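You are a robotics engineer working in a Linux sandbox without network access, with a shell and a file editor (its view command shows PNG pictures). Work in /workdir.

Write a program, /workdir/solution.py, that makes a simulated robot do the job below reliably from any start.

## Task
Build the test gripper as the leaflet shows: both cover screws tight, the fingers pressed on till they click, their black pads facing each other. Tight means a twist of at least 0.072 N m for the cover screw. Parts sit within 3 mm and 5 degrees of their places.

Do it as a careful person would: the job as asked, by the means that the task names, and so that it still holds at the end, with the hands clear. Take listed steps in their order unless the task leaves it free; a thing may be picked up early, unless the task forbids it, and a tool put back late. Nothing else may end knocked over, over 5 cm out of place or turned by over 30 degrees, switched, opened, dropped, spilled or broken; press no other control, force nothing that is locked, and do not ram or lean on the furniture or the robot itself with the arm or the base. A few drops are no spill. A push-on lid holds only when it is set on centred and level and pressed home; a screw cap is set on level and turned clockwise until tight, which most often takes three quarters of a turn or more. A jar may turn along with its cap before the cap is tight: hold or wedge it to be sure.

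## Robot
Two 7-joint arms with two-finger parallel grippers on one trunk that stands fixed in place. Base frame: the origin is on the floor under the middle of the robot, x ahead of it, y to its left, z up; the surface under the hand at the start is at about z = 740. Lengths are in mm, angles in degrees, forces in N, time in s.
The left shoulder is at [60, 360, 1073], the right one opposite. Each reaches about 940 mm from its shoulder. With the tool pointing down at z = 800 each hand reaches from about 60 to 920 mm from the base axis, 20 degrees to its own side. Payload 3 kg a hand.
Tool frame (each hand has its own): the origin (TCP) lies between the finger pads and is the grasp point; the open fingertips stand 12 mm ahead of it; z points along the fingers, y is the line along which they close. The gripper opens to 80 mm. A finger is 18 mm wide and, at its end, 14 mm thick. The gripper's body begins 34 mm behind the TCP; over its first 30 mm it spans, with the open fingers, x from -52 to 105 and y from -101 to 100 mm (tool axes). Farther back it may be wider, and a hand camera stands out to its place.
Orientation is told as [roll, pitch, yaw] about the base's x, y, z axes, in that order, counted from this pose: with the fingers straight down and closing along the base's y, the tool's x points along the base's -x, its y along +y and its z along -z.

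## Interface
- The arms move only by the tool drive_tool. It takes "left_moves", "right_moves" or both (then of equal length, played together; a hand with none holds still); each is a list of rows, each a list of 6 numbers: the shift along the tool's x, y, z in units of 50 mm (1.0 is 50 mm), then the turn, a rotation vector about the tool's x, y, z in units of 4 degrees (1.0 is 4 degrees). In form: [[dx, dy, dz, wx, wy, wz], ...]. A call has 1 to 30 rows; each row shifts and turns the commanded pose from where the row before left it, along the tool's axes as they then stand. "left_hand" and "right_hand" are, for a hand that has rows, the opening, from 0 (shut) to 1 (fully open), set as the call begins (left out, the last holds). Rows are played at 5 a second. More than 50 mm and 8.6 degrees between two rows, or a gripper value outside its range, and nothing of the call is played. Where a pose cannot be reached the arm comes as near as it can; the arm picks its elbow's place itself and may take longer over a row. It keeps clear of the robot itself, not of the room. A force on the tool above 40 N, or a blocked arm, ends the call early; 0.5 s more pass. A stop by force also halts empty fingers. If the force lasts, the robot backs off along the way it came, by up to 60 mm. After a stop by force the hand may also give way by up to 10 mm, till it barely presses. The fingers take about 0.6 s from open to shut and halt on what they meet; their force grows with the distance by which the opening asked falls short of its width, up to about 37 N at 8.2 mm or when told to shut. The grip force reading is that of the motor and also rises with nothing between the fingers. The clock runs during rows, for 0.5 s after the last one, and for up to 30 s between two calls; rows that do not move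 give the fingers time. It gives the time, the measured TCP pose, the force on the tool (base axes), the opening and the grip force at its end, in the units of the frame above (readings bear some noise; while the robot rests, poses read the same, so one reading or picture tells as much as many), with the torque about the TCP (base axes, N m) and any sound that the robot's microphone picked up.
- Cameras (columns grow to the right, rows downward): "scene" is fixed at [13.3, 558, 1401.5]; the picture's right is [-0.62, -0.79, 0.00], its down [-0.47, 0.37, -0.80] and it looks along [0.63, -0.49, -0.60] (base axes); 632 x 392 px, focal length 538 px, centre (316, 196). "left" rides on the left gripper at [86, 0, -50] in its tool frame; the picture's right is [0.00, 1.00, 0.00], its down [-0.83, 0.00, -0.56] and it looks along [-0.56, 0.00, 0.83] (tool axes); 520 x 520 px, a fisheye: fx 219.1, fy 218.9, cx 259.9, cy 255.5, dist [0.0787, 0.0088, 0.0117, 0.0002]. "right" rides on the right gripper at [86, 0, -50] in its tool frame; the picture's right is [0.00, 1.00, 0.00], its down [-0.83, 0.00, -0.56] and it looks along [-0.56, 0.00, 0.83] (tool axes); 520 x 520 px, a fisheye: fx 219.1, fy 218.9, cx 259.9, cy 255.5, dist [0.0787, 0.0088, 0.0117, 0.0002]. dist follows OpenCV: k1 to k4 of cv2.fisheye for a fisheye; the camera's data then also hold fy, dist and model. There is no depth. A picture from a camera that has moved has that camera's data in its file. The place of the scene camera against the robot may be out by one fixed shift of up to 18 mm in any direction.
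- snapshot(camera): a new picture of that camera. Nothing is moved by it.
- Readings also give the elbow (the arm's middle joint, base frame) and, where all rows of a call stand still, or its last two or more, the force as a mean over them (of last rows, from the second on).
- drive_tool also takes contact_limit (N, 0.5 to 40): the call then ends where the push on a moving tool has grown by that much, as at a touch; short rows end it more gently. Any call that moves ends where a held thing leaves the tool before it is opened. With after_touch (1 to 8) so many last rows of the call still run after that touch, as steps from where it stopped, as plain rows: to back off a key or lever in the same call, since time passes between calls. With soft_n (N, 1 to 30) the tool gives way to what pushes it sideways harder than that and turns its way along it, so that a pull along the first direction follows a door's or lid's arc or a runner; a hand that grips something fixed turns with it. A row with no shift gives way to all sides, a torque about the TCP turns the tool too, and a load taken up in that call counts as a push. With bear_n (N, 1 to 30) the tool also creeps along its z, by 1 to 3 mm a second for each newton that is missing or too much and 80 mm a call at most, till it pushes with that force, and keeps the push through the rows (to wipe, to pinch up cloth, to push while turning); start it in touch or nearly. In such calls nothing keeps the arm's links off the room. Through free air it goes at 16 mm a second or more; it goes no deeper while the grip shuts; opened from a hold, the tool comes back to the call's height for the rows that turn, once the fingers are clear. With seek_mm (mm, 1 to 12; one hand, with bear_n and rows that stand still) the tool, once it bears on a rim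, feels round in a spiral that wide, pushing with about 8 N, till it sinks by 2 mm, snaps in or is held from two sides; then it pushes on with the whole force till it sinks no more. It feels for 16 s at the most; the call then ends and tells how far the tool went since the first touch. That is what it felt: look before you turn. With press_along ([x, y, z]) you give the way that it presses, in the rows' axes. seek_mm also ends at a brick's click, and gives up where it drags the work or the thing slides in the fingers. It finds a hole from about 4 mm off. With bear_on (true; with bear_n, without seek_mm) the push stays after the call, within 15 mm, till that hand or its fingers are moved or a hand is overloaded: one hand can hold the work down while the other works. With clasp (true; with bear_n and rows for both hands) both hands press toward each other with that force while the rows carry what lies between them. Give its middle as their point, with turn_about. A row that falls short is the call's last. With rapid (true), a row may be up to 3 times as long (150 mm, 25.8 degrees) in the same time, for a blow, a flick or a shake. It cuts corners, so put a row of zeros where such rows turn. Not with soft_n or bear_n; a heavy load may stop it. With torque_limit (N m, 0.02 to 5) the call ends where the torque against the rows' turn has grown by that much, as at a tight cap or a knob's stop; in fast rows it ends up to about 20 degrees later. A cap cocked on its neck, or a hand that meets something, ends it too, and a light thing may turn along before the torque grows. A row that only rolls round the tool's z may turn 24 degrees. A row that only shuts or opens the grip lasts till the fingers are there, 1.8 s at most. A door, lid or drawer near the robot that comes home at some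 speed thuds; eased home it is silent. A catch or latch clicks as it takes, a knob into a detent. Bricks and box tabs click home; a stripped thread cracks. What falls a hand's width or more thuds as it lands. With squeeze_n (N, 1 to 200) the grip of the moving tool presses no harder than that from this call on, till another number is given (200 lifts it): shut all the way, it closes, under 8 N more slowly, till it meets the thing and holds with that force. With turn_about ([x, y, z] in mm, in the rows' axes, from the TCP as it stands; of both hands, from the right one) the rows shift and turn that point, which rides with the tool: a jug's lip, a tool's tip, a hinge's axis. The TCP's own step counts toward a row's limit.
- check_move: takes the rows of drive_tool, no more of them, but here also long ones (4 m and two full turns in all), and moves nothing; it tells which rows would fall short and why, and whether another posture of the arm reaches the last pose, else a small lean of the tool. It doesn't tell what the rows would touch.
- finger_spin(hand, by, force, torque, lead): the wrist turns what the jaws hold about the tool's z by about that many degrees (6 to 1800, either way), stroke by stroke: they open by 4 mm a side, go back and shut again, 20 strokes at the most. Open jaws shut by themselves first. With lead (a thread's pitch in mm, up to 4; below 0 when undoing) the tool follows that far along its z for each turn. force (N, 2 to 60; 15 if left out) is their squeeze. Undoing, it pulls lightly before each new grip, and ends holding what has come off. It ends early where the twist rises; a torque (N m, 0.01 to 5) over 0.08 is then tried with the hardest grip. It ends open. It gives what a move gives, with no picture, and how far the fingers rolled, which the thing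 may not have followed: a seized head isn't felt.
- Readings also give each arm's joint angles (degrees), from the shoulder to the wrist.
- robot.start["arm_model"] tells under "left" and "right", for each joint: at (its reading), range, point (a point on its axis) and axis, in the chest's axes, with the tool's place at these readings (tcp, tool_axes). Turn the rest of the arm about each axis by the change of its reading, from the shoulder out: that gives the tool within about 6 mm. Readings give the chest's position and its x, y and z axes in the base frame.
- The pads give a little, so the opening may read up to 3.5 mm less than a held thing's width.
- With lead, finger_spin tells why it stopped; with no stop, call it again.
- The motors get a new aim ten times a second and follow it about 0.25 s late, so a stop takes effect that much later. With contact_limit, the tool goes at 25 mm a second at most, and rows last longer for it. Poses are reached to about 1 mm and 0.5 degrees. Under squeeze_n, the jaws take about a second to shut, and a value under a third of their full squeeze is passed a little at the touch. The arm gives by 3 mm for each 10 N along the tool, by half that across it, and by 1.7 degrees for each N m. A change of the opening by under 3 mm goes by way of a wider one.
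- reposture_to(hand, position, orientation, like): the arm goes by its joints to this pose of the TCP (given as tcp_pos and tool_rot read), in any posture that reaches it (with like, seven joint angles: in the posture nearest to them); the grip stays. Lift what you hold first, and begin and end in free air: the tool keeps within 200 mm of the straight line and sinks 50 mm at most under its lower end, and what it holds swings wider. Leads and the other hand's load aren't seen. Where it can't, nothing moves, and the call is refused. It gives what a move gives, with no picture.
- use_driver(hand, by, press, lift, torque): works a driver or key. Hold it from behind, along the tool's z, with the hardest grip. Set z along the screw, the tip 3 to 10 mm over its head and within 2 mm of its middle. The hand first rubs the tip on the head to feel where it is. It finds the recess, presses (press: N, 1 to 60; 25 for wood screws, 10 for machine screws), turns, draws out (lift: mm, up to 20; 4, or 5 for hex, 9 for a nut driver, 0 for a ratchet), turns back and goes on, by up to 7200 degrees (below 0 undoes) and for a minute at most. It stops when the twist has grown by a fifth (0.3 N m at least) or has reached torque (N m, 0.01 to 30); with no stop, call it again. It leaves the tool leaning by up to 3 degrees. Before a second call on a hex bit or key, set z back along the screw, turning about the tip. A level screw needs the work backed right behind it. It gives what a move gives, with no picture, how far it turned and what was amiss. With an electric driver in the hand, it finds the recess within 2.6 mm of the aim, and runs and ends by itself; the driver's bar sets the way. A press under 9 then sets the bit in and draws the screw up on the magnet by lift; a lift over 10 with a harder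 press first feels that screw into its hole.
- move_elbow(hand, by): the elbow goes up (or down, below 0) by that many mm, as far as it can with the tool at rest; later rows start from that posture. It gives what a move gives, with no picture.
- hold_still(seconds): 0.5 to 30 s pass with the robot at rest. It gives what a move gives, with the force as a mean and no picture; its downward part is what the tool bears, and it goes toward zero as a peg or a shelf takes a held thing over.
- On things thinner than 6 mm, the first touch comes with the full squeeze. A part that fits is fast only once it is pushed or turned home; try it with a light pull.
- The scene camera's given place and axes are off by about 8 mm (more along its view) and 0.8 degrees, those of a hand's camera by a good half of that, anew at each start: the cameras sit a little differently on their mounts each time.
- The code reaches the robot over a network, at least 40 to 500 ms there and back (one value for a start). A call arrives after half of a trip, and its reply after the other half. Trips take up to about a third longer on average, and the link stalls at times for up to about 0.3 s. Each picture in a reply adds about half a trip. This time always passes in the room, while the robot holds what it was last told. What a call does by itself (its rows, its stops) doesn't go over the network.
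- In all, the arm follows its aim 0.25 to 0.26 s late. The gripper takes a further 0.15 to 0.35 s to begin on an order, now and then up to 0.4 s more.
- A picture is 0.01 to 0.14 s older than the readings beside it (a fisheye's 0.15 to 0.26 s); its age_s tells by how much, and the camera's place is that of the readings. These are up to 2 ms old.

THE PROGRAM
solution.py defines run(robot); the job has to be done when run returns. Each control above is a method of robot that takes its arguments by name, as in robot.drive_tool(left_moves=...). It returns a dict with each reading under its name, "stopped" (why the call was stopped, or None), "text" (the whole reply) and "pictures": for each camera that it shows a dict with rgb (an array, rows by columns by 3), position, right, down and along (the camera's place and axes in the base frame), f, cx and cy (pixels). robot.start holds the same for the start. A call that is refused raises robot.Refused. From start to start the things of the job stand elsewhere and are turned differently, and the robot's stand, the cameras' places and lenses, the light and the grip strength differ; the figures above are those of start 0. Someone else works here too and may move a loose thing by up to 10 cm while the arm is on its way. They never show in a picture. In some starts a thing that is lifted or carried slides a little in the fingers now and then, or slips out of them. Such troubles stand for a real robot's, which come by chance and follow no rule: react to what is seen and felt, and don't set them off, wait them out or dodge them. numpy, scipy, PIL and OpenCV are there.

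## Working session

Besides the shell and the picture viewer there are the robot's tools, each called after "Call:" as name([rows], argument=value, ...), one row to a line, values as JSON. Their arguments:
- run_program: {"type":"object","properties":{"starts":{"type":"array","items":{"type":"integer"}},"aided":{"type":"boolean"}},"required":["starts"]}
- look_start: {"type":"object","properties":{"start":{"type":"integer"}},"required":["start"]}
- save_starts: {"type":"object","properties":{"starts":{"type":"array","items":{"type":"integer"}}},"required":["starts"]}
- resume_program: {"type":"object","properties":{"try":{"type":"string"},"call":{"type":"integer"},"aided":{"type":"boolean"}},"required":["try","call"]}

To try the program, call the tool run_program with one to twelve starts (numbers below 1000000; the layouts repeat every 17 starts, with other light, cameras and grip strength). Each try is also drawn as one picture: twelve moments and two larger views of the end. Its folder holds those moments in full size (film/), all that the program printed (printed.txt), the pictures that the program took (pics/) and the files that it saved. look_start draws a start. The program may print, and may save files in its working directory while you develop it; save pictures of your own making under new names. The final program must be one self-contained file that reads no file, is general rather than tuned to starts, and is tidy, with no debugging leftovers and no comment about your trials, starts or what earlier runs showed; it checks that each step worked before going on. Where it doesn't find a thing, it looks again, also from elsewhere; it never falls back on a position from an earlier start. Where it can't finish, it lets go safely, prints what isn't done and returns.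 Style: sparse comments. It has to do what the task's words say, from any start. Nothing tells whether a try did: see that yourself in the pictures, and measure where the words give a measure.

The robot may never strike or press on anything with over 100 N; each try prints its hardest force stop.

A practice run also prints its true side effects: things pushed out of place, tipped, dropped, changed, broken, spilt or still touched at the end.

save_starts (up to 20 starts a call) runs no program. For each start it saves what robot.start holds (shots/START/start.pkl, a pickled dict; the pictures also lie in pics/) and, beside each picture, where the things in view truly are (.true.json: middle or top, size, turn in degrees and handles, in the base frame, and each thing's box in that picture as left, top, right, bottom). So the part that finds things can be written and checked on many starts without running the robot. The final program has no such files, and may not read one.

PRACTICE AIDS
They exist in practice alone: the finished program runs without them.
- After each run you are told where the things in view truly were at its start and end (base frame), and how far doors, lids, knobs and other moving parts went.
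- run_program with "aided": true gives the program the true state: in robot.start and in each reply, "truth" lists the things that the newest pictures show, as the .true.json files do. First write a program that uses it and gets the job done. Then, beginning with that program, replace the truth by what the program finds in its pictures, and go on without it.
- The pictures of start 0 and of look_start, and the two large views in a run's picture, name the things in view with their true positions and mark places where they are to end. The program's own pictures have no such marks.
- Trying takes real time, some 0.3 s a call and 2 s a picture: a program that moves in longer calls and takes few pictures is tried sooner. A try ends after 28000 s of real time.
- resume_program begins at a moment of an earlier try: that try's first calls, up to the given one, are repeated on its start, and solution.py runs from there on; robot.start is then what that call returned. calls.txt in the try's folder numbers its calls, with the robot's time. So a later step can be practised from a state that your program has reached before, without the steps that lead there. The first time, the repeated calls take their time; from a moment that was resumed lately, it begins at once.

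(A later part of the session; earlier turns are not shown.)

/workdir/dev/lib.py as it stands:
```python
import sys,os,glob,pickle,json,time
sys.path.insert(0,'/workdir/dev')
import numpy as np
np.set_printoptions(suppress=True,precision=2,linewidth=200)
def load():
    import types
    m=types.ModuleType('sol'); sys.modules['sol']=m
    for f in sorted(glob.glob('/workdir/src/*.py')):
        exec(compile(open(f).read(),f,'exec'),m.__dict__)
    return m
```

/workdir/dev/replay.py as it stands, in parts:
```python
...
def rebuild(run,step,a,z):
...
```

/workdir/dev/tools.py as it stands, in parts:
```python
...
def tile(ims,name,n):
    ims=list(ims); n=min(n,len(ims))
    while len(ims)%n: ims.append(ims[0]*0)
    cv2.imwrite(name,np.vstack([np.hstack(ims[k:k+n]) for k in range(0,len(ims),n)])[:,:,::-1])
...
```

```bash
cd /workdir; cat src/g_grips.py; cat dev/replay.py dev/harness.py dev/stub_drop.py dev/ed.py
```

```text
# ---------------------------------------------------------------- choosing a grip

# Where a part can be held: the point between the pads, how near the fingertips that lies, the part's width there,
# the ways in which the jaws can close there, and how much the hold is to be avoided.
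Hold = namedtuple('Hold', 'point depth width ways price')
SQUARE, CROSSWISE, ROUND = ([turn(Z, yaw) for yaw in yaws] for yaws in ((0, 180), (90, 270), range(0, 360, 15)))
ENDWISE = [turn(X, 90), turn(X, -90)]
ASKEW = [turn(Y, -8.5) @ turn(X, a) for a in range(0, 360, 30) if a % 90]
HOLDS = {
    'body': [Hold((x, 0, z), 0, 54, SQUARE, abs(x) / 4 + price)
             for x in (0, -14, 14, -50, 50) for z, price in ((-12, 0), (-4, 4))],
    'cover': [Hold((x, 0, 3), 10, 54, SQUARE, abs(x) / 5) for x in (0, -20, 20, -52, 52)],
    'screwdriver': [Hold((0, 0, 140), 2.5, 32, SQUARE, 0)],
    'finger': [Hold((3, 0, 42), 3, 19, SQUARE, 0), Hold((5, 0, 54), 3, 19, SQUARE, 1.5),
               Hold((0, 0, 20), 5, 22.4, SQUARE, 5), Hold((0, 0, 20), 5, 19, CROSSWISE, 5),
               Hold((5, 0, 33), 3, 66, ENDWISE, 10)],
    'pinion': [Hold((0, 0, 5.5), 8.5, 21, ROUND, 0), Hold((0, 0, 5.5), 8.5, 11, ENDWISE, 6), Hold((0, 0, 5.5), 16, 11, ENDWISE, 9)],
    'rack': [Hold((0, 0, 26), 4, 14, SQUARE, 0), Hold((0, 0, 26), 4, 10, CROSSWISE, 4),
             Hold((0, 0, 5.5), 8.5, 42, SQUARE, 9), Hold((28, 15.5, 5.5), 8.5, 11, SQUARE, 9),
             Hold((0, -13, 5.5), 8.5, 18, CROSSWISE, 9)],
    'screw': [Hold((0, 0, 16), 8.5, 9, ROUND, 0), Hold((0, 0, 4), 9.9, 4.6, SQUARE, 8),
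              Hold((0, 0, 9), 9.3, 18, [turn(Y, -8.5) @ way for way in ENDWISE], 10), Hold((0, 0, 9), 9.3, 19, ASKEW, 20)],
}

# T is the tool's pose in the part's frame.
Grip = namedtuple('Grip', 'T width price')
Plan = namedtuple('Plan', 'price arm grip opening goal')


def side_grip(height, depth, width, yaw=0, pitch=90, price=0.0):
    return Grip(pose((0, 0, height), turn(Z, yaw) @ turn(Y, pitch) @ turn(Z, 180) @ DOWN) @ pose((0, 0, -depth)), width, price)


def top_grip(point, width, yaw=0):
    return Grip(pose(point, turn(Z, yaw) @ DOWN), width, 0)


# What lies flat is picked up from the side and held upright for the other hand, which takes it from above.
SIDE_GRIPS = {'screwdriver': [side_grip(140, 2.5, 32)],
              'screw': [side_grip(-0.5, 10 + k / 3, 4.6, pitch=81.5, price=k) for k in range(4)],
              'finger': [side_grip(11, 4, width, yaw) for yaw, width in ((0, 22.4), (90, 19), (180, 22.4), (270, 19))]}
TOP_GRIPS = {'screwdriver': [top_grip((0, 0, 174), 33)],
             'screw': [top_grip((0, 0, 24.5), 9)],
             'finger': [top_grip((4, 0, 51), 19, yaw) for yaw in (0, 180)]}


@functools.cache
def grips_of(name):
    return [Grip(pose(hold.point, way @ turn(Y, pitch) @ DOWN) @ pose((aside, 0, -max(hold.depth, depth))),
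                 hold.width, hold.price + price)
            for hold in HOLDS[name] for way in hold.ways for pitch in range(-180, 180, 10)
            for aside, depth, price in ((0, 0, 0), (-4.5, 5, 2), (4.5, 5, 2), (-6, 9.3, 4), (6, 9.3, 4))]


def twins(name, T):
    """The poses in which a part at T would look and work the same."""
    spins = KINDS[name].spins
    flips = [pose(), pose((0, 0, 11), turn(Y, 180))] if name == 'pinion' else [pose()]
    return [T @ flip @ pose(R=turn(Z, 360 * k / spins)) for flip in flips for k in range(spins)]


def leaning(upward):
    return np.degrees(np.arccos(np.clip(-upward, -1, 1)))


def crowding(bench, T, gap, parts):
    """The price of having the hand at T, so wide open; endless where it would touch something."""
    pieces = hand_parts(None, gap)
    if bench.off_ground(T, pieces[:2]) < 1.6 or bench.off_ground(T, pieces[2:]) < 5:
        return np.inf
    room = min(bench.off_parts(T, pieces[:2], parts, 10), bench.off_parts(T, pieces[2:], parts, 12) - 2,
               bench.off_leaflet(T, pieces) - 10)
    return (10 - room) / 2 if room > 1 else np.inf


def approach(bench, part, grip):
    """The price of taking the part by the grip, and how wide to open for it."""
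    T, others = part.T @ grip.T, [p for p in bench.parts if p is not part]
    jaws_and_palm = hand_parts(None, grip.width + 1)
    if bench.off_parts(T, jaws_and_palm[:2], [part], 1) < 0 or bench.off_parts(T, jaws_and_palm[2:], [part], 4) < 3:
        return np.inf, None
    return min((crowding(bench, T, gap, others) + price, gap)
               for gap, price in ((min(grip.width + 16, 80), 0), (grip.width + 6, 2)))


def choose(bench, arms, part, goals, steepest, grips=None):
    """The best plan for taking the part to one of the goals, which come with their prices; None if there is none."""
    if not goals:
        return None
    grips, others = grips or grips_of(part.kind), [p for p in bench.parts if p is not part]
    ends, fingers = np.array([T for _, T in goals]), np.array([grip.T[:3, 2] for grip in grips])
    start_lean, end_lean = leaning(fingers @ part.T[2, :3]), leaning(fingers @ ends[:, 2, :3].T)
    prices = (np.array([grip.price for grip in grips]) + start_lean / 10)[:, None] + end_lean / 6 + [p for p, _ in goals]
    prices[(start_lean > 55)[:, None] | (end_lean > steepest)] = np.inf

    @functools.cache
    def leaving(flat, width):
        return crowding(bench, np.reshape(flat, (4, 4)), width + 8, others)

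    best, workable = Plan(np.inf, *[None] * 4), 0
    for k in np.argsort(prices.min(1))[:1200]:
        if prices[k].min() >= best.price or best.arm and workable > 24:
            break
        grip, start = grips[k], part.T @ grips[k].T
        taking, opening = approach(bench, part, grip)
        if prices[k].min() + taking >= best.price:
            continue
        able = [(arm, strain) for arm in arms if (strain := arm.strain([start, shifted(start, 90 * Z)]).max()) < np.inf]
        workable += bool(able)
        options = {j: prices[k, j] + taking + leaving(tuple((ends[j] @ grip.T).round(3).flat), grip.width)
                   for j in np.argsort(prices[k])[:100] if able and prices[k, j] + taking < best.price}
        options = [(price, ends[j]) for j, price in options.items() if price < best.price]
        for arm, strain in able if options else ():
            for (price, end), late in zip(options, arm.strain([end @ grip.T for _, end in options])):
                price += (max(strain, late) + apart(arm.aim, start)[0] / 400
                          + abs(arm.model.wrist(start) - arm.model.wrist(end @ grip.T)) / 300)
                if price < best.price:
                    best = Plan(price, arm, grip, opening, end)
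    return best if best.arm else None


def destination(bench, arm, goals):
    """The best of the goals for what the arm holds already; None if there is none."""
    if not goals:
        return None
    ends = [arm.bringing(T) for _, T in goals]
    prices = [price + strain + crowding(bench, end, arm.gap + 9, bench.parts)
              for (price, _), end, strain in zip(goals, ends, arm.strain(ends))]
    return goals[np.argmin(prices)][1] if min(prices) < np.inf else None


def remoteness(bench, arms, spots, corners):
    """The price of having a footprint with those corners at the spots, for both arms to work on."""
    stretch = np.max([np.linalg.norm((spots[:, None] + corners - arm.model.shoulder)[..., :2], axis=2).max(1)
                      for arm in arms], 0)
    return (np.maximum(np.abs(stretch - 620) - 40, 0) / 35) ** 2 + bench.brink(spots) / 3


def clearings(bench, arms, part, corners, most=3):
    """Spots on the board with room for a footprint with those corners, and their prices, best first."""
    taken = [carry(p.T, p.shape.skin) for p in bench.parts if p is not part] + [carry(bench.board.T, FITTED.skin)]
    for other in bench.loose('cover') + bench.loose('screwdriver'):
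        if other is not part:
            across = np.linspace(-1, 1, 9)[:, None] * unit(other.T[:3, 1] * (1, 1, 0))
            taken.append(carry(other.T, HOLDS[other.kind][0].point) + 75 * across)
    points, sides = np.vstack([thinned(P, 150) for P in taken])[:, :2], ConvexHull(corners[:, :2]).equations
    half = np.abs(corners @ bench.board.T[:3, :3]).max(0)
    cells = carry(bench.board.T, grid(310 - half[0], 162 - half[1], 7).reshape(-1, 3))
    room = np.array([((points - cell[:2]) @ sides[:, :2].T + sides[:, 2]).max(1).min() for cell in cells])
    prices = 150 / np.clip(room, 1, 70) + remoteness(bench, arms, cells, corners)
    spots = []
    for k in np.argsort(prices):
        if room[k] > 8 and len(spots) < most and all(np.linalg.norm(cells[k] - spot) > 15 * most for _, spot in spots):
            spots.append((prices[k], cells[k]))
    return spots


def way_off(bench, arms, part, plan):
    """Where the work can be shifted so as to leave room for the part and the plan; None if it cannot be."""
    body, loose = bench.built[0], [p for p in bench.parts if p not in bench.built]
    hand = [Thing(p.kind, p.shape, part.T @ plan.grip.T @ p.T) for p in hand_parts(None, plan.opening)] if plan else []
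    allowed = min(bench.off_parts(pose(), [body], loose), 6) - 1
    skin, core = carry(body.T, thinned(BODY.skin, 400)), carry(body.T, BODY.corners * 0.6)
    footing = min((bench.ground(core) == bench.level).mean(), 0.9)

    def passable(d):
        return ((bench.ground(core + d) == bench.level).mean() >= footing and bench.ground(skin + d).max() == bench.level
                and bench.off_parts(pose(d), [body], loose) > allowed)

    def price(d):
        return (4 * remoteness(bench, arms, (body.middle + d)[None], core - body.middle)[0]
                - bench.off_parts(pose(d), [body], [part], 110) - 10 * max(bench.off_parts(pose(d), bench.built, hand, 14), 0))

    ways = [d for line_out in ring(20, 0, n=24)
            for d in list(itertools.takewhile(passable, np.arange(1, 9)[:, None] * line_out))[1:]]
    return shifted(body.T, min(ways, key=price)) if ways else None


def standing(shape, spot, R):
    """The pose in which a shape, so turned, just touches the ground at the spot."""
    return pose(spot - (R @ shape.middle) * (1, 1, 0) - (shape.corners @ R[2]).min() * Z, R)
from tools import *
def snaps(run):
    calls=[int(l.split()[0]) for l in open(run+'/calls.txt') if 'snapshot' in l]
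    fs=sorted((f for f in glob.glob(run+'/pics/*.png') if not os.path.basename(f).startswith('000')),key=lambda f:int(os.path.basename(f).split('_')[0]))
    return list(zip(calls,fs))
def rebuild(run,step,a,z):
    run='/workdir/runs/'+run; b,k=restore(run+'/step%02d.pkl'%step); views=[]
    for c,f in snaps(run):
        if a<=c<=z:
            j=json.load(open(f[:-3]+'json')); j['rgb']=cv2.imread(f)[:,:,::-1].copy(); name=f[:-4].split('_')[-1]; cam=b.cameras[name]
            R=Rotation.from_matrix(np.stack([j[k] for k in('right','down','along')],1)).as_matrix()
            tools={h:pose((520,580*(1 if h=='left' else -1),1040),DOWN) for h in HANDS}; tools[name]=pose(j['position'],R)@inverse(cam.mount)
            views.append(View(j,cam,tools,dict(left=80,right=80)))
    return b,views
from tools import *
import traceback
ELB=[]; LOG=None; RB=None; SHOTS=[]; DEPTH=[0]
def log(*a):
    st=RB.last
    print('%4d %4.0f'%(RB.n,st['clock']),'  '*DEPTH[0]+' '.join(str(x) for x in a),file=LOG,flush=True)
LIMIT=dict(clock=1e9,troubles=99)
class Abort(Exception): pass
class Spy(Counted):
    def __init__(s,robot,n=0): super().__init__(robot,n); s.seen=[]; s.keys=None; s.last=robot.start; s.truth=robot.start.get('truth',[])
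    def __getattr__(s,k):
        f=getattr(s.r,k)
        def g(**a):
            s.n+=1; r=f(**a)
            if 'clock' in r: s.last=r
            if s.last['clock']>LIMIT['clock'] or LIMIT['troubles']<0: raise Abort()
            if k=='snapshot':
                s.truth=r.get('truth',[])
                for t in s.truth:
                    if t['name'] in('cover screw','gripper finger','kit screwdriver','jaw rack','pinion','red cover','gripper body'):
                        old=[o for o in s.seen if o['name']==t['name']]
                        if not any(np.abs(np.array(o['centre'])-t['centre']).max()<3 and abs(o['tilt']-t['tilt'])<8 for o in old):
                            s.seen.append(t)
                            if s.n>27 and (t['centre'][2]<787 or t['tilt']>8 and t['name']!='kit screwdriver'): log('~ truth',t['name'],t['centre'],t['yaw'],t['tilt'])
            else:
                o=[l.replace('the force on the tool changed by as much as was asked;','touch|').split('|')[0].replace('stopped in ','')[:230] for l in odd(r) if l and not l.startswith(('stops so far','hardest press'))]
                h='left' if 'left_moves' in a or a.get('hand')=='left' else 'right'
                if h+'_elbow' in r:
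                    e=r[h+'_elbow']; ELB.append((s.n,k,h,*e,*r[h+'_joint angles']))
                    if k=='reposture_to' or abs(e[1])>520 and e[2]<1260: log('elbow',k,h,e,r[h+'_joint angles'])
                if o: log('!',k[:6],o,np.round(r[h+'_tcp_pos'],1),'F',np.round(r[h+'_wrist_force'],1))
            return r
        return g
def tr(p):
    k='driver' if p.kind=='screwdriver' else p.kind; c=carry(p.T,p.shape.middle)+(p.T[:3,2]*2.7 if k=='body' else 0)
    ts=[t for t in RB.truth if KIND.get(t['name'])==k]
    if not ts: return ''
    t=min(ts,key=lambda t:np.linalg.norm(c-t['centre'])); return 'err %s true yaw %.0f tilt %s'%((c-t['centre']).round(1),t['yaw'],t['tilt'])
def shot(tag,views,t,others=()):
    try:
        for v in views[:2]:
            sh,uv,nn=outline(v,t,others); c=v.project(carry(t.place(v),t.shape.middle)); h=(np.abs(uv-c).max() if len(uv) else 60)+14; size=240; s=size/2/h
            m=cv2.warpAffine(v.rgb,np.array([[s,0,size/2-s*c[0]],[0,s,size/2-s*c[1]]]),(size,size),flags=cv2.INTER_CUBIC); m=(255*(m/255.)**0.7).astype(np.uint8)
            for p in (uv-c)*s+size/2: cv2.circle(m,(int(p[0]*16),int(p[1]*16)),10,(0,255,255),-1,cv2.LINE_AA,4)
            m=np.ascontiguousarray(m[::-1,::-1]); cv2.putText(m,'%d %s'%(RB.n,tag),(2,12),0,.42,(255,255,0),1,cv2.LINE_AA)
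            os.makedirs('o',exist_ok=True); cv2.imwrite('o/%04d_%03d.png'%(RB.n,len(SHOTS)),m[:,:,::-1]); SHOTS.append(0)
    except Exception as e: log('shot failed',repr(e))
def safe(f,*a,**k):
    try: f(*a,**k)
    except Exception as e: log('hook failed',f.__name__,repr(e))
def wrap(owner,name,before=None,after=None):
    f=getattr(owner,name)
    def g(*a,**k):
        if before: safe(before,*a,**k)
        DEPTH[0]+=1
        try: r=f(*a,**k)
        except Trouble as e:
            DEPTH[0]-=1
            if not hasattr(e,'told'): e.told=1; log('TROUBLE in',name,e)
            raise
        DEPTH[0]-=1
        if after: safe(after,r,*a,**k)
        return r
    setattr(owner,name,g)
LAST={}
def dump(tag,obj):
    os.makedirs('d',exist_ok=True); keep('d/%04d_%s'%(RB.n,tag),obj+(RB.truth,))
def install():
    def a_loc(r,b,views,name,spot,reach,skip=None):
        if skip is not None or reach>30 and name!='body' and name!='cover':
            log('locate',name,'%.2f'%r[0],r[1] and ps(r[1].T),r[1] and tr(r[1])); r[1] and shot('loc %s %.2f'%(name,r[0]),views,r[1],b.scenery[-1:])
            if r[0]<KINDS[name].sure+.08: dump('loc',(b,views,name,spot,reach,skip))
    wrap(Bench,'locate',after=a_loc)
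    def b_disc(b,views,thorough=False): LAST['known']=list(b.parts)
    def a_disc(r,b,views,thorough=False):
        log('discover',len(views),[(p.kind,p.middle.round().astype(int).tolist()) for p in b.parts if p not in LAST['known']],'n',len(b.parts))
        if len(b.parts)<10: dump('disc',(b,views))
    wrap(Bench,'discover',b_disc,a_disc)
    def a_choose(p,b,arms,part,goals,*a):
        if p or len(goals)>1: log('plan',part.kind,p and '%s price %.1f grip %.0f w%.0f open %.0f lean %.0f>%.0f'%(p.arm.name,p.price,p.grip.price,p.grip.width,p.opening,leaning((part.T@p.grip.T)[2,2]),leaning((p.goal@p.grip.T)[2,2])),p and ps(p.goal))
    wrap(sol,'choose',after=a_choose)
    def a_match(r,views,t,others=()): LAST['match']=(r,views,t,others)
    wrap(sol,'match',after=a_match)
    def a_follow(r,views,t,*a): LAST['match']=(r,views,t,())
    wrap(sol,'follow',after=a_follow)
    def b_hold(s,arm,views): LAST['held']=arm.held.T
    def a_hold(r,s,arm,views):
        h=arm.held; D=h.T@inverse(LAST['held']); m=match(views,h,s.scenery)
        log('hold',h.kind,'%.2f'%m,'moved',D[:3,3].round(1),np.degrees(rotvec(D[:3,:3])).round(1),'gap',arm.gap,'origin',h.T[:3,3].round(1),tr(Thing(h.kind,h.shape,arm.load)).split('true')[0]); shot('hold %.2f'%m,views,h,s.scenery)
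    wrap(Handler,'check_driver',b_hold,a_hold)
    def b_track(s,views,*a): LAST['body']=s.body.T
    def a_track(r,s,views,*a): log('track %.2f'%LAST['match'][0],'moved',(s.body.T-LAST['body'])[:2,3].round(1),'%.1f'%apart(s.body.T,LAST['body'])[1],ps(s.body.T))
    wrap(Handler,'track',b_track,a_track)
    def b_grasp(s,arm,name,T,grip):
        r,views,t,o=LAST['match']; log('hover %.2f'%r,(t.T-T)[:3,3].round(1),'off',(inverse(arm.pose)@T@grip.T)[:3,3].round(1))
    wrap(Handler,'grasp',b_grasp,lambda r,s,arm,*a:log('grasped',arm.name,arm.gap))
    def b_feel(a,*r): LAST['feel']=a.pose
    wrap(Arm,'feel',b_feel,lambda r,a,*k:log('felt',(a.pose-LAST['feel'])[:3,3].round(1),a.read('wrist_force')))
    def a_ins(r,s,arm,place): log('inserted',ps(inverse(s.body.T@place)@arm.load),'F',arm.read('wrist_force'))
    wrap(Builder,'insert',after=a_ins)
    def a_seat(r,s,part):
        pl=min(s.open_places(part.kind),key=lambda T:np.linalg.norm(s.misfit(part,T)[0])); off,arc=s.misfit(part,pl)
        if np.linalg.norm(off)<25: log('seated',r,part.kind,off.round(1),'%.1f'%arc,'m %.2f'%LAST['match'][0],tr(part)); shot('seat %s'%r,LAST['match'][1],part,s.scenery)
    wrap(Builder,'seated',after=a_seat)
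    for n in ('find','examine','look_round','find_work','pick','set_down','bring','rearrange','recover'): wrap(Handler,n,before=(lambda s,*a,n=n:log(n)) if n in('look_round','find_work','recover','rearrange') else None)
    wrap(Crew,'survey',before=lambda s,*a:log('survey',a))
    def a_tune(r,b,views): log('tuned',[(c.name,(c.error*[1,1,1,57,57,57]).round(2)) for c in {v.camera for v in views}],'level %.2f'%b.level)
    wrap(Bench,'tune',after=a_tune)
    wrap(Handler,'hand_over',before=lambda s,g,*a:log('hand over from',g.name))
    wrap(Handler,'make_room',before=lambda s,p:log('make room for',p.kind))
    wrap(Handler,'slide',before=lambda s,p,g:log('slide',p.kind,(inverse(g)@p.T)[:3,3].round(1)))
    wrap(Builder,'centre',after=lambda r,s:log('centred',[(p.kind,float((inverse(s.body.T)@p.T)[0,3].round(1)),tr(p)[:22]) for p in s.fitted('rack')+s.fitted('finger')]))
    wrap(Builder,'drive',before=lambda s,p:log('drive'),after=lambda r,s,p:log('driven',(inverse(s.body.T)@p.T)[:3,3].round(1),tr(p)))
    wrap(Builder,'clear_up',before=lambda *a:LIMIT.update(troubles=LIMIT['troubles']-1))
    wrap(Builder,'mount'); wrap(Builder,'tighten'); wrap(Builder,'set_up')
    def b_call(s,control,**a):
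        if control=='use_driver': log('screws',[tr(p) for p in s.fitted('screw')])
    f=Rig.call
    def call(s,control,**a): b_call(s,control,**a); return f(s,control,**a)
    Rig.call=call
def drops(seed,kinds):
    rng=np.random.default_rng(seed); travel=Crew.travel; done=set()
    def g(s,arm,T,gap=None):
        if arm.held and arm.held.kind in kinds and LAST['step'] not in done and apart(arm.aim,T)[0]>40:
            done.add(LAST['step']); rise,rest=s.route(arm,T); arm.play(rise)
            k=int(len(rest)*(rng.uniform(0,.7) if rng.random()<.55 else rng.uniform(.65,.95)))
            arm.play(rest[:k]); arm.play(rest[k:k+3],gap=min(arm.gap+14,80)); arm.wait(3,gap=0)
            log('INJECTED DROP',arm.held.kind,carry(arm.load,arm.held.shape.middle).round(),'%d/%d'%(k,len(rest)),'gap',arm.gap); LIMIT['troubles']+=1
            raise Trouble('injected')
        return travel(s,arm,T,gap)
    Crew.travel=g
def run(robot,resume=None,last=99,secs=1900,troubles=5,drop=None,drive=True):
    global LOG,RB
    if drop: drops(int(abs(robot.start['left_tcp_pos'][0])*1000+time.time()),drop)
    if not drive: Builder.drive=lambda s,p:None
    sol.print=lambda *a:log('PRINT',*a)
    LIMIT.update(clock=robot.start['clock']+secs,troubles=troubles)
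    LOG=open('log.txt','w'); RB=Spy(robot,resume[1] if resume else 0); install(); t0=time.process_time(); w0=time.time()
    try:
        if resume:
            builder,k=restore(resume[0],RB); builder.state=robot.start
        else: builder,k=Builder(RB),0
        steps=builder.steps()
        try:
            while k<min(last,len(steps)):
                LAST['step']=k; keep('step%02d'%k,(builder,k)); log('=====',k,steps[k][0],'cpu %.0f wall %.0f'%(time.process_time()-t0,time.time()-w0))
                builder.insist(*steps[k][1:]); k+=1
            keep('step%02d'%k,(builder,k)); print('done',k)
        except Trouble as e: print('Gave up at step',k,e)
        builder.clear_up(); log('end cpu %.0f wall %.0f'%(time.process_time()-t0,time.time()-w0))
    except Abort: print('ABORTED by watchdog'); log('aborted')
    except Exception: log(traceback.format_exc()); print('CRASH',traceback.format_exc()[-100:])
    keep('elbows',ELB)
import sys
sys.path.insert(0,'/workdir/dev')
import harness
def run(robot): harness.run(robot,secs=3300,troubles=8,drop=('pinion','rack','cover','screw','finger','screwdriver'),drive=False)
def sub(f,a,b):
    f='/workdir/'+(f if '.' in f else 'src/'+f+'.py'); s=open(f).read(); assert s.count(a)==1,(f,a,s.count(a)); open(f,'w').write(s.replace(a,b))
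def between(f,a,b,new):
    f='/workdir/'+(f if '.' in f else 'src/'+f+'.py'); s=open(f).read(); assert s.count(a)==1,(f,a,s.count(a)); i=s.index(a); j=s.index(b,i) if b else len(s); open(f,'w').write(s[:i]+new+s[j:])
```

```bash
cd /workdir/dev; cat tools.py; cat L; ls /workdir/runs | tail -14; ls /workdir/runs/033_start63 | head -30; nproc
```

```text
from lib import *
sol=load(); globals().update({k:v for k,v in sol.__dict__.items() if not k.startswith("__")})
def overlay(pairs,name,n=4,size=380,others=(),dots=True,pad=8):
    ims=[]
    for v,t in pairs:
        sh,uv,nn=outline(v,t,others); c=v.project(carry(t.place(v),t.shape.middle)); h=(np.abs(uv-c).max() if len(uv) else 60)+pad; s=size/2/h
        m=cv2.warpAffine(v.rgb,np.array([[s,0,size/2-s*c[0]],[0,s,size/2-s*c[1]]]),(size,size),flags=cv2.INTER_CUBIC)
        m=(255*(m/255.)**0.7).astype(np.uint8)
        if dots:
            for p in (uv-c)*s+size/2: cv2.circle(m,(int(p[0]*16),int(p[1]*16)),12,(0,255,255),-1,cv2.LINE_AA,4)
        ims.append(m[::-1,::-1])
    tile(ims,name,n)
def tile(ims,name,n):
    ims=list(ims); n=min(n,len(ims))
    while len(ims)%n: ims.append(ims[0]*0)
    cv2.imwrite(name,np.vstack([np.hstack(ims[k:k+n]) for k in range(0,len(ims),n)])[:,:,::-1])
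def ortho(v,T,w,h,res,grid=10):
    u=(np.arange(int(w/res))-(w/res-1)/2)*res; y=(np.arange(int(h/res))-(h/res-1)/2)*res
    P=T[:3,3]+u[None,:,None]*T[:3,0]-y[:,None,None]*T[:3,1]
    uv=v.project(P).astype(np.float32); m=cv2.remap(v.rgb,uv,None,cv2.INTER_CUBIC); m=(255*(m/255.)**0.7).astype(np.uint8)
    H,W=m.shape[:2]
    if grid:
        for k in range(-40,41):
            for j in range(-40,41): cv2.circle(m,(int(W/2+k*grid/res),int(H/2+j*grid/res)),1,(255,0,0) if k*j else (0,0,255),-1)
    return m
def ps(T): return '%s yaw %.1f tilt %.1f'%(T[:3,3].round(2),heading(T[:3,0]),min(angle(T[:3,2],Z),angle(T[:3,2],-Z)))
def pack(v): return dict(pic=dict(rgb=v.rgb,f=v.focal[0],fy=v.focal[1],cx=v.centre[0],cy=v.centre[1],dist=v.fisheye,model='fisheye' if v.fisheye is not None else None),cam=(v.camera.name,v.camera.mount,v.camera.error.copy()),tools=v.tools,gaps=v.gaps)
def unpack(ds,cams=None):
    cams={} if cams is None else cams; out=[]
    for d in ds:
        n,m,e=d['cam']; c=cams.setdefault(n,Camera(n,m)); c.error=e; out.append(View(d['pic'],c,d['tools'],d['gaps']))
    return out
def odd(state): return [l for l in state['text'].split('\n') if not any(l.startswith(p) for p in ('left_','right_','chest','clock','truth','left joints','right joints'))]
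def from_truth(t):
    c=np.array(t['centre']);R=turn(Z,t['yaw'])
    k,S,o={'gripper body':('body',BODY,[0,0,20.3]),'pinion':('pinion',PINION,[0,0,-5.5]),'red cover':('cover',COVER,[0,0,-3]),'jaw rack':('rack',RACK,[-19.5,0,-17]),'gripper finger':('finger',FINGER,[-1.25,0,-33]),'cover screw':('screw',SCREW,[0,0,-9])}.get(t['name'],(None,)*3)
    return k and Thing(k,S,pose(c+R@o,R))
class Counted:
    def __init__(s,robot,n=0): s.r=robot; s.n=n; s.start=robot.start; s.Refused=robot.Refused
    def __getattr__(s,k):
        f=getattr(s.r,k)
        def g(**a):
            s.n+=1; return f(**a)
        return g
class _P(pickle.Pickler):
    def persistent_id(s,o):
        if isinstance(o,Counted): return 'robot'
        if isinstance(o,Shape):
            for k,v in sol.__dict__.items():
                if v is o: return k
    def reducer_override(s,o):
        if isinstance(o,View): o.slopes=None; o.maps={}
        return NotImplemented
def keep(name,obj,n=None):
    with open(name+'.pkl','wb') as f: _P(f).dump(obj)
    if n is not None: print('CHECKPOINT',name,'call',n)
def restore(path,robot=None):
    class U(pickle.Unpickler):
        def persistent_load(s,k): return robot if k=='robot' else getattr(sol,k)
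    return U(open(path,'rb')).load()
Bench.lost=frozenset()
def edge_report(pairs,span=2.5,least=20,others=lambda v:()):
    S=pairs[0][1].shape; acc={}
    for v,tt in pairs:
        sh=outline(v,tt,others(v))[0]; o=constraints(v,tt,others(v),span)
        if o is None: continue
        P,m,w=o; T=inverse(v.pose)@tt.place(v); C=carry(T,P); r=(C*m).sum(1); mo=m@T[:3,:3]
        for i,k in enumerate(sh):
            tg=S.tangents[k]; tg=tg*np.sign(tg[np.abs(tg).argmax()]); foot=S.points[k]-tg*(S.points[k]@tg)
            acc.setdefault((tuple(tg.round(2)+0.),tuple(foot.round(1)+0.)),[]).append(np.r_[mo[i],r[i],w[i]])
    for key in sorted(acc):
        a=np.array(acc[key])
        if len(a)<least: continue
        w=a[:,4].copy();d=np.zeros(3)
        for _ in range(8):
            ww=w/(1+((a[:,:3]@d+a[:,3])/.3)**2); d=-np.linalg.solve(a[:,:3].T@(a[:,:3]*ww[:,None])+np.eye(3)*.5,a[:,:3].T@(a[:,3]*ww))
        print('  dir',np.array(key[0]),'at',np.array(key[1]),'d',d,'n',len(a),'w %.2f'%(ww.mean()))
def start_views(i):
    st=pickle.load(open(f'/workdir/shots/{i}/start.pkl','rb'))
    class Rb: start=st
    rig=Rig(Rb); return rig,{c:rig.view(c,p) for c,p in st['pictures'].items()}
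def start_truth(i):
    th={}
    for f in glob.glob(f'/workdir/shots/{i}/pics/*.true.json'):
        for t in json.load(open(f))['things']: th[(t['name'],tuple(t['centre']))]=t
    return list(th.values())
def data(i): return restore(glob.glob(f'/workdir/runs/02[23]_start{i}/data.pkl')[0])
KIND={'gripper body':'body','pinion':'pinion','red cover':'cover','jaw rack':'rack','gripper finger':'finger','cover screw':'screw','kit screwdriver':'driver','gripper kit board':'board','leaflet':'leaflet'}
Camera.grey=np.full(3,130.)
def tuned(i):
    d=data(i); b,errs,greys=restore(f'/tmp/bench{i}.pkl')
    for v,e,g in zip(d['start'],errs,greys): v.camera.error=e; v.camera.grey=g
    return d,b
_data=data
def data(i):
    d=_data(i)
    for v in d['start']+d['survey']+[v for c in d['close'] for v in c[2]]:
        v.hands=[p for n in HANDS for p in hand_parts(n,v.gaps[n],BROW if n==v.camera.name else PALM)]
    return d
class _St:
    def __get__(s,o,t=None): return o.__dict__.setdefault('stations',{})
Handler.stations=_St()
#!/bin/bash
awk -v a=$2 -v b=$3 '$1>=a && $1<=b' /workdir/runs/$1/log.txt | grep -v -E "plan .*(>8[0-9] |>90 |None None)|track 0.[6-9]|hover|grasped|TROUBLE|recover$|felt" | sed 's/  */ /g' | cut -c1-${4:-150}
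031_start49
031_start50
032_start102
032_start104
032_start106
032_start109
032_start111
032_start113
033_start57
033_start59
033_start61
033_start63
033_start65
033_start66
calls.txt
d
elbows.pkl
film
film.png
log.txt
o
pics
printed.txt
solution.py
step00.pkl
step01.pkl
step02.pkl
step03.pkl
step04.pkl
step05.pkl
step06.pkl
step07.pkl
step08.pkl
2
```

```bash
cd /workdir/dev; for s in 57 59 63 65; do echo == $s; grep -v ' plan ' ../runs/033_start$s/log.txt | grep -n -A22 'INJECTED DROP screw' | cut -c1-190 | head -34; done
```

```text
== 57
93: 395  606     INJECTED DROP screw [664.   5. 859.] 2/10 gap 0.1
94- 395  606   TROUBLE in insert injected
95- 395  606 PRINT injected; trying again
96- 395  606   recover
97- 398  613     look_round
98- 407  628       track 0.70 moved [ 0.2 -0.1] 0.5 [664.96   3.99 796.2 ] yaw 149.8 tilt 0.0
99- 407  628       discover 3 [('screw', [497, 230, 754])] n 10
100- 425  664       locate screw 0.45 [ 719.65 -142.03  750.66] yaw 0.7 tilt 0.0 err [-0.3 -0.   0.7] true yaw -65 tilt 0
101- 438  684     hover 0.38 [-0.2  0.5 -0. ] off [ 0.2 -0.  -0.6]
102- 439  686     grasped right 7.9
103- 444  693     track 0.80 moved [ 0.1 -0.2] 0.1 [665.02   3.77 796.2 ] yaw 149.9 tilt 0.0
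104- 446  697   inserted [-0.33  0.17  0.05] yaw 0.1 tilt 0.1 F [-2.2  0.1 -0.3]
105- 451  702   ~ truth cover screw [706.0, -16.0, 807.0] -132.0 47
106- 454  708   track 0.78 moved [ 0.4 -0.4] 0.0 [665.1    3.59 796.2 ] yaw 149.9 tilt 0.0
107- 454  708   seated True screw [-0.1 -0.2  0.4] 1.7 m 0.54 err [ 0.  -0.9  0.6] true yaw -65 tilt 0
108- 454  708 ===== 9 put the second screw in cpu 47 wall 768
109- 470  738       locate screw 0.30 [490.21 237.81 752.49] yaw 90.0 tilt 81.5 err [-125.8  195.9  -48.2] true yaw -65 tilt 0
110- 479  756     hover 0.33 [-0.4  1.3 -0. ] off [-0.2  0.3  0. ]
111- 480  757     TROUBLE in grasp the screw is not between the fingers as it should be
112- 480  757 PRINT the screw is not between the fingers as it should be; trying again
113- 480  757   recover
114- 503  792       locate screw 0.31 [494.38 240.64 752.6 ] yaw 90.8 tilt 81.5 err [-121.5  198.7  -48.1] true yaw -65 tilt 0
115- 516  808     hover 0.43 [ 0.1  0.8 -0. ] off [0.1 0.7 0.3]
== 59
123: 546  929     INJECTED DROP screw [511. 112. 856.] 0/7 gap 0.0
124- 546  929   TROUBLE in insert injected
125- 546  929 PRINT injected; trying again
126- 546  929   recover
127- 550  938     look_round
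128- 553  942       ~ truth cover screw [506.0, 66.0, 759.0] 142.0 0
129- 559  954       track 0.74 moved [-0.4 -0.5] 0.2 [457.45 135.78 796.23] yaw -0.4 tilt 0.0
130- 559  954       discover 3 [('screw', [507, 65, 759])] n 10
131- 574  975       locate screw 0.45 [506.08  66.51 750.46] yaw 2.2 tilt 0.1 err [0.1 0.5 0.5] true yaw 142 tilt 0
132- 584  992     hover 0.65 [ 0.4 -0.5 -0. ] off [ 0.4 -0.2  1. ]
133- 585  994     grasped left 7.6
134- 590 1000     track 0.81 moved [-0.2  0.2] 0.0 [457.28 135.94 796.23] yaw -0.5 tilt 0.0
135- 594 1006     ! drive_ ['row 9 (left hand): touch'] [514.5 134.8 821.8] F [ 0.3  0.2 -0.6]
136- 595 1017       ! drive_ ['the left tool went since the first touch: [6.8, -0.7, -4.5]', 'row 3 (left hand): it sank and bears again, or is held from two sides; the commanded pose is now
137- 595 1017     felt [ 7.1 -0.7 -4.9] [ 2.2 -0.3 -0.2]
138- 595 1017   inserted [ 4.08 -5.79 -1.87] yaw 0.4 tilt 0.0 F [ 2.2 -0.3 -0.2]
139- 600 1022   ~ truth gripper body [464.0, 133.0, 776.0] -179.0 0
140- 603 1029   track 0.79 moved [-0.5 -1.4] 1.1 [463.69 133.28 796.23] yaw 0.6 tilt 0.0
141- 603 1029   seated True screw [0.6 0.3 0.9] 1.7 m 0.66 err [0.  0.3 1.1] true yaw -178 tilt 0
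142- 603 1029 ===== 9 put the second screw in cpu 222 wall 1328
143- 620 1062       locate screw 0.52 [ 730.86 -174.54  740.93] yaw 4.5 tilt 0.0 err [-0.1  0.5  0.9] true yaw -35 tilt 0
144- 628 1074     hover 0.55 [ 1.2 -0.1  0. ] off [ 0.1 -0.2  0.1]
145- 629 1075     grasped right 8.1
146: 634 1084     INJECTED DROP screw [406. 133. 828.] 16/18 gap 0.0
147- 634 1084   TROUBLE in insert injected
148- 634 1084 PRINT injected; trying again
149- 634 1084   recover
150- 638 1092     look_round
151- 647 1108       track 0.74 moved [-0.  -0.4] 0.2 [463.66 132.86 796.23] yaw 0.4 tilt 0.0
152- 647 1108       discover 3 [('screw', [403, 179, 754])] n 10
153- 652 1116       ! move_e ['left hand out of reach, approached as far as the arm can: row 1'] [388.  204.5 842.7] F [-0.8  0.5  0. ]
154- 662 1133       locate screw 0.40 [401.72 164.94 752.48] yaw -94.4 tilt 81.4 err [ -4.6  40.8 -48.2] true yaw -37 tilt 0
155- 662 1133   rearrange
156- 662 1133     make room for screw
== 63
100: 419  762         INJECTED DROP screw [539.  61. 853.] 16/29 gap 0.1
101- 419  762       TROUBLE in set_down injected
102- 419  762 PRINT injected; trying again
103- 419  762   recover
104- 422  770     look_round
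105- 425  775       ~ truth cover screw [544.0, 51.0, 753.0] -125.0 80
106- 431  785       track 0.76 moved [-0.4  0.1] 0.4 [540.88   1.59 796.25] yaw -0.4 tilt 0.0
107- 431  785       discover 3 [('screw', [448, 211, 754])] n 10
108- 446  811       locate screw 0.35 [446.27 198.08 752.18] yaw -90.1 tilt 81.5 err [-97.7 156.    0.5] true yaw -125 tilt 80
109- 455  829     hover 0.50 [-0.7  0.2  0. ] off [0.  0.4 0.1]
110- 456  831     TROUBLE in grasp the screw is not between the fingers as it should be
111- 456  831 PRINT the screw is not between the fingers as it should be; trying again
112- 456  831   recover
113- 477  865       locate screw 0.34 [447.34 216.41 752.42] yaw 90.0 tilt 81.5 err [-96.7 156.5   0.8] true yaw -125 tilt 80
114- 487  880     hover 0.38 [ 0.2  1.3 -0. ] off [-0.1 -0.3 -0.3]
115- 488  882     TROUBLE in grasp the screw is not between the fingers as it should be
116- 488  882 PRINT the screw is not between the fingers as it should be; trying again
117- 488  882   recover
118- 510  917       locate screw 0.34 [447.77 216.61 752.88] yaw 88.8 tilt 81.5 err [-96.4 156.7   1.2] true yaw -125 tilt 80
119- 522  934     hover 0.39 [ 0.2 -0.2  0. ] off [0.1 0.2 0.2]
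120- 523  935     TROUBLE in grasp the screw is not between the fingers as it should be
121- 523  935 PRINT the screw is not between the fingers as it should be; trying again
122- 523  935   recover
== 65
131: 557 1038     INJECTED DROP screw [509. -84. 854.] 6/14 gap 0.0
132- 557 1038   TROUBLE in insert injected
133- 557 1038 PRINT injected; trying again
134- 557 1038   recover
135- 561 1045     look_round
136- 567 1056       ~ truth cover screw [550.0, -79.0, 769.0] -104.0 0
137- 570 1061       track 0.65 moved [ 0.7 -0.5] 0.2 [502.41 -63.42 796.1 ] yaw -150.9 tilt 0.0
138- 570 1061         locate screw 0.27 [534.14 -39.79 797.35] yaw 29.7 tilt 81.5 err [-196.6  -38.2   39.7] true yaw -33 tilt 0
139- 570 1061         locate screw 0.28 [520.65 -15.95 776.95] yaw -179.6 tilt 0.0 err [-202.4  -10.     9. ] true yaw -33 tilt 0
140- 570 1061         locate screw 0.50 [448.22 -65.46 752.55] yaw -64.6 tilt 81.5 err [-278.6  -51.4   -5.1] true yaw -33 tilt 0
141- 570 1061       discover 3 [('screw', [444, -57, 754])] n 10
142- 584 1113       locate screw 0.28 [443.36 -54.22 752.8 ] yaw 113.6 tilt 81.5 
143- 584 1113   rearrange
144- 584 1113     make room for screw
145- 584 1113       slide body [140.    2.1   0. ]
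146- 604 1163       ~ truth gripper body [626.0, 7.0, 776.0] -151.0 0
147- 616 1182       locate screw 0.00 [436.51 -56.73 750.07] yaw 0.0 tilt 0.0 
148- 616 1182       discover 4 [] n 9
149- 633 1224       locate screw 0.31 [455.94 186.14 754.32] yaw -91.0 tilt 89.3 
150- 633 1224   rearrange
151- 641 1245         hover 0.27 [-1.5 -1.4  0. ] off [-0.1  0.1 -0.5]
152- 642 1246         TROUBLE in grasp the screw is not between the fingers as it should be
153- 642 1246 PRINT the screw is not between the fingers as it should be; trying again
```

```bash
cd /workdir/dev; export OMP_NUM_THREADS=1 OPENBLAS_NUM_THREADS=1; cat > /tmp/a.py <<'E'
from replay import *
ims=[]
for run,step,a,z in (('033_start57',8,398,407),('033_start59',9,638,647),('033_start63',8,422,431),('033_start65',8,561,570)):
    b,views=rebuild(run,step,a,z)
    for v in views:
        ims.append(cv2.resize((255*(v.rgb[60:440,70:450]/255.)**0.75).astype(np.uint8),(500,500),interpolation=cv2.INTER_CUBIC)[::-1,::-1])
tile(ims,'/tmp/s.png',3)
E
PYTHONPATH=.:$PYTHONPATH python /tmp/a.py
```

```text
(no output)
```

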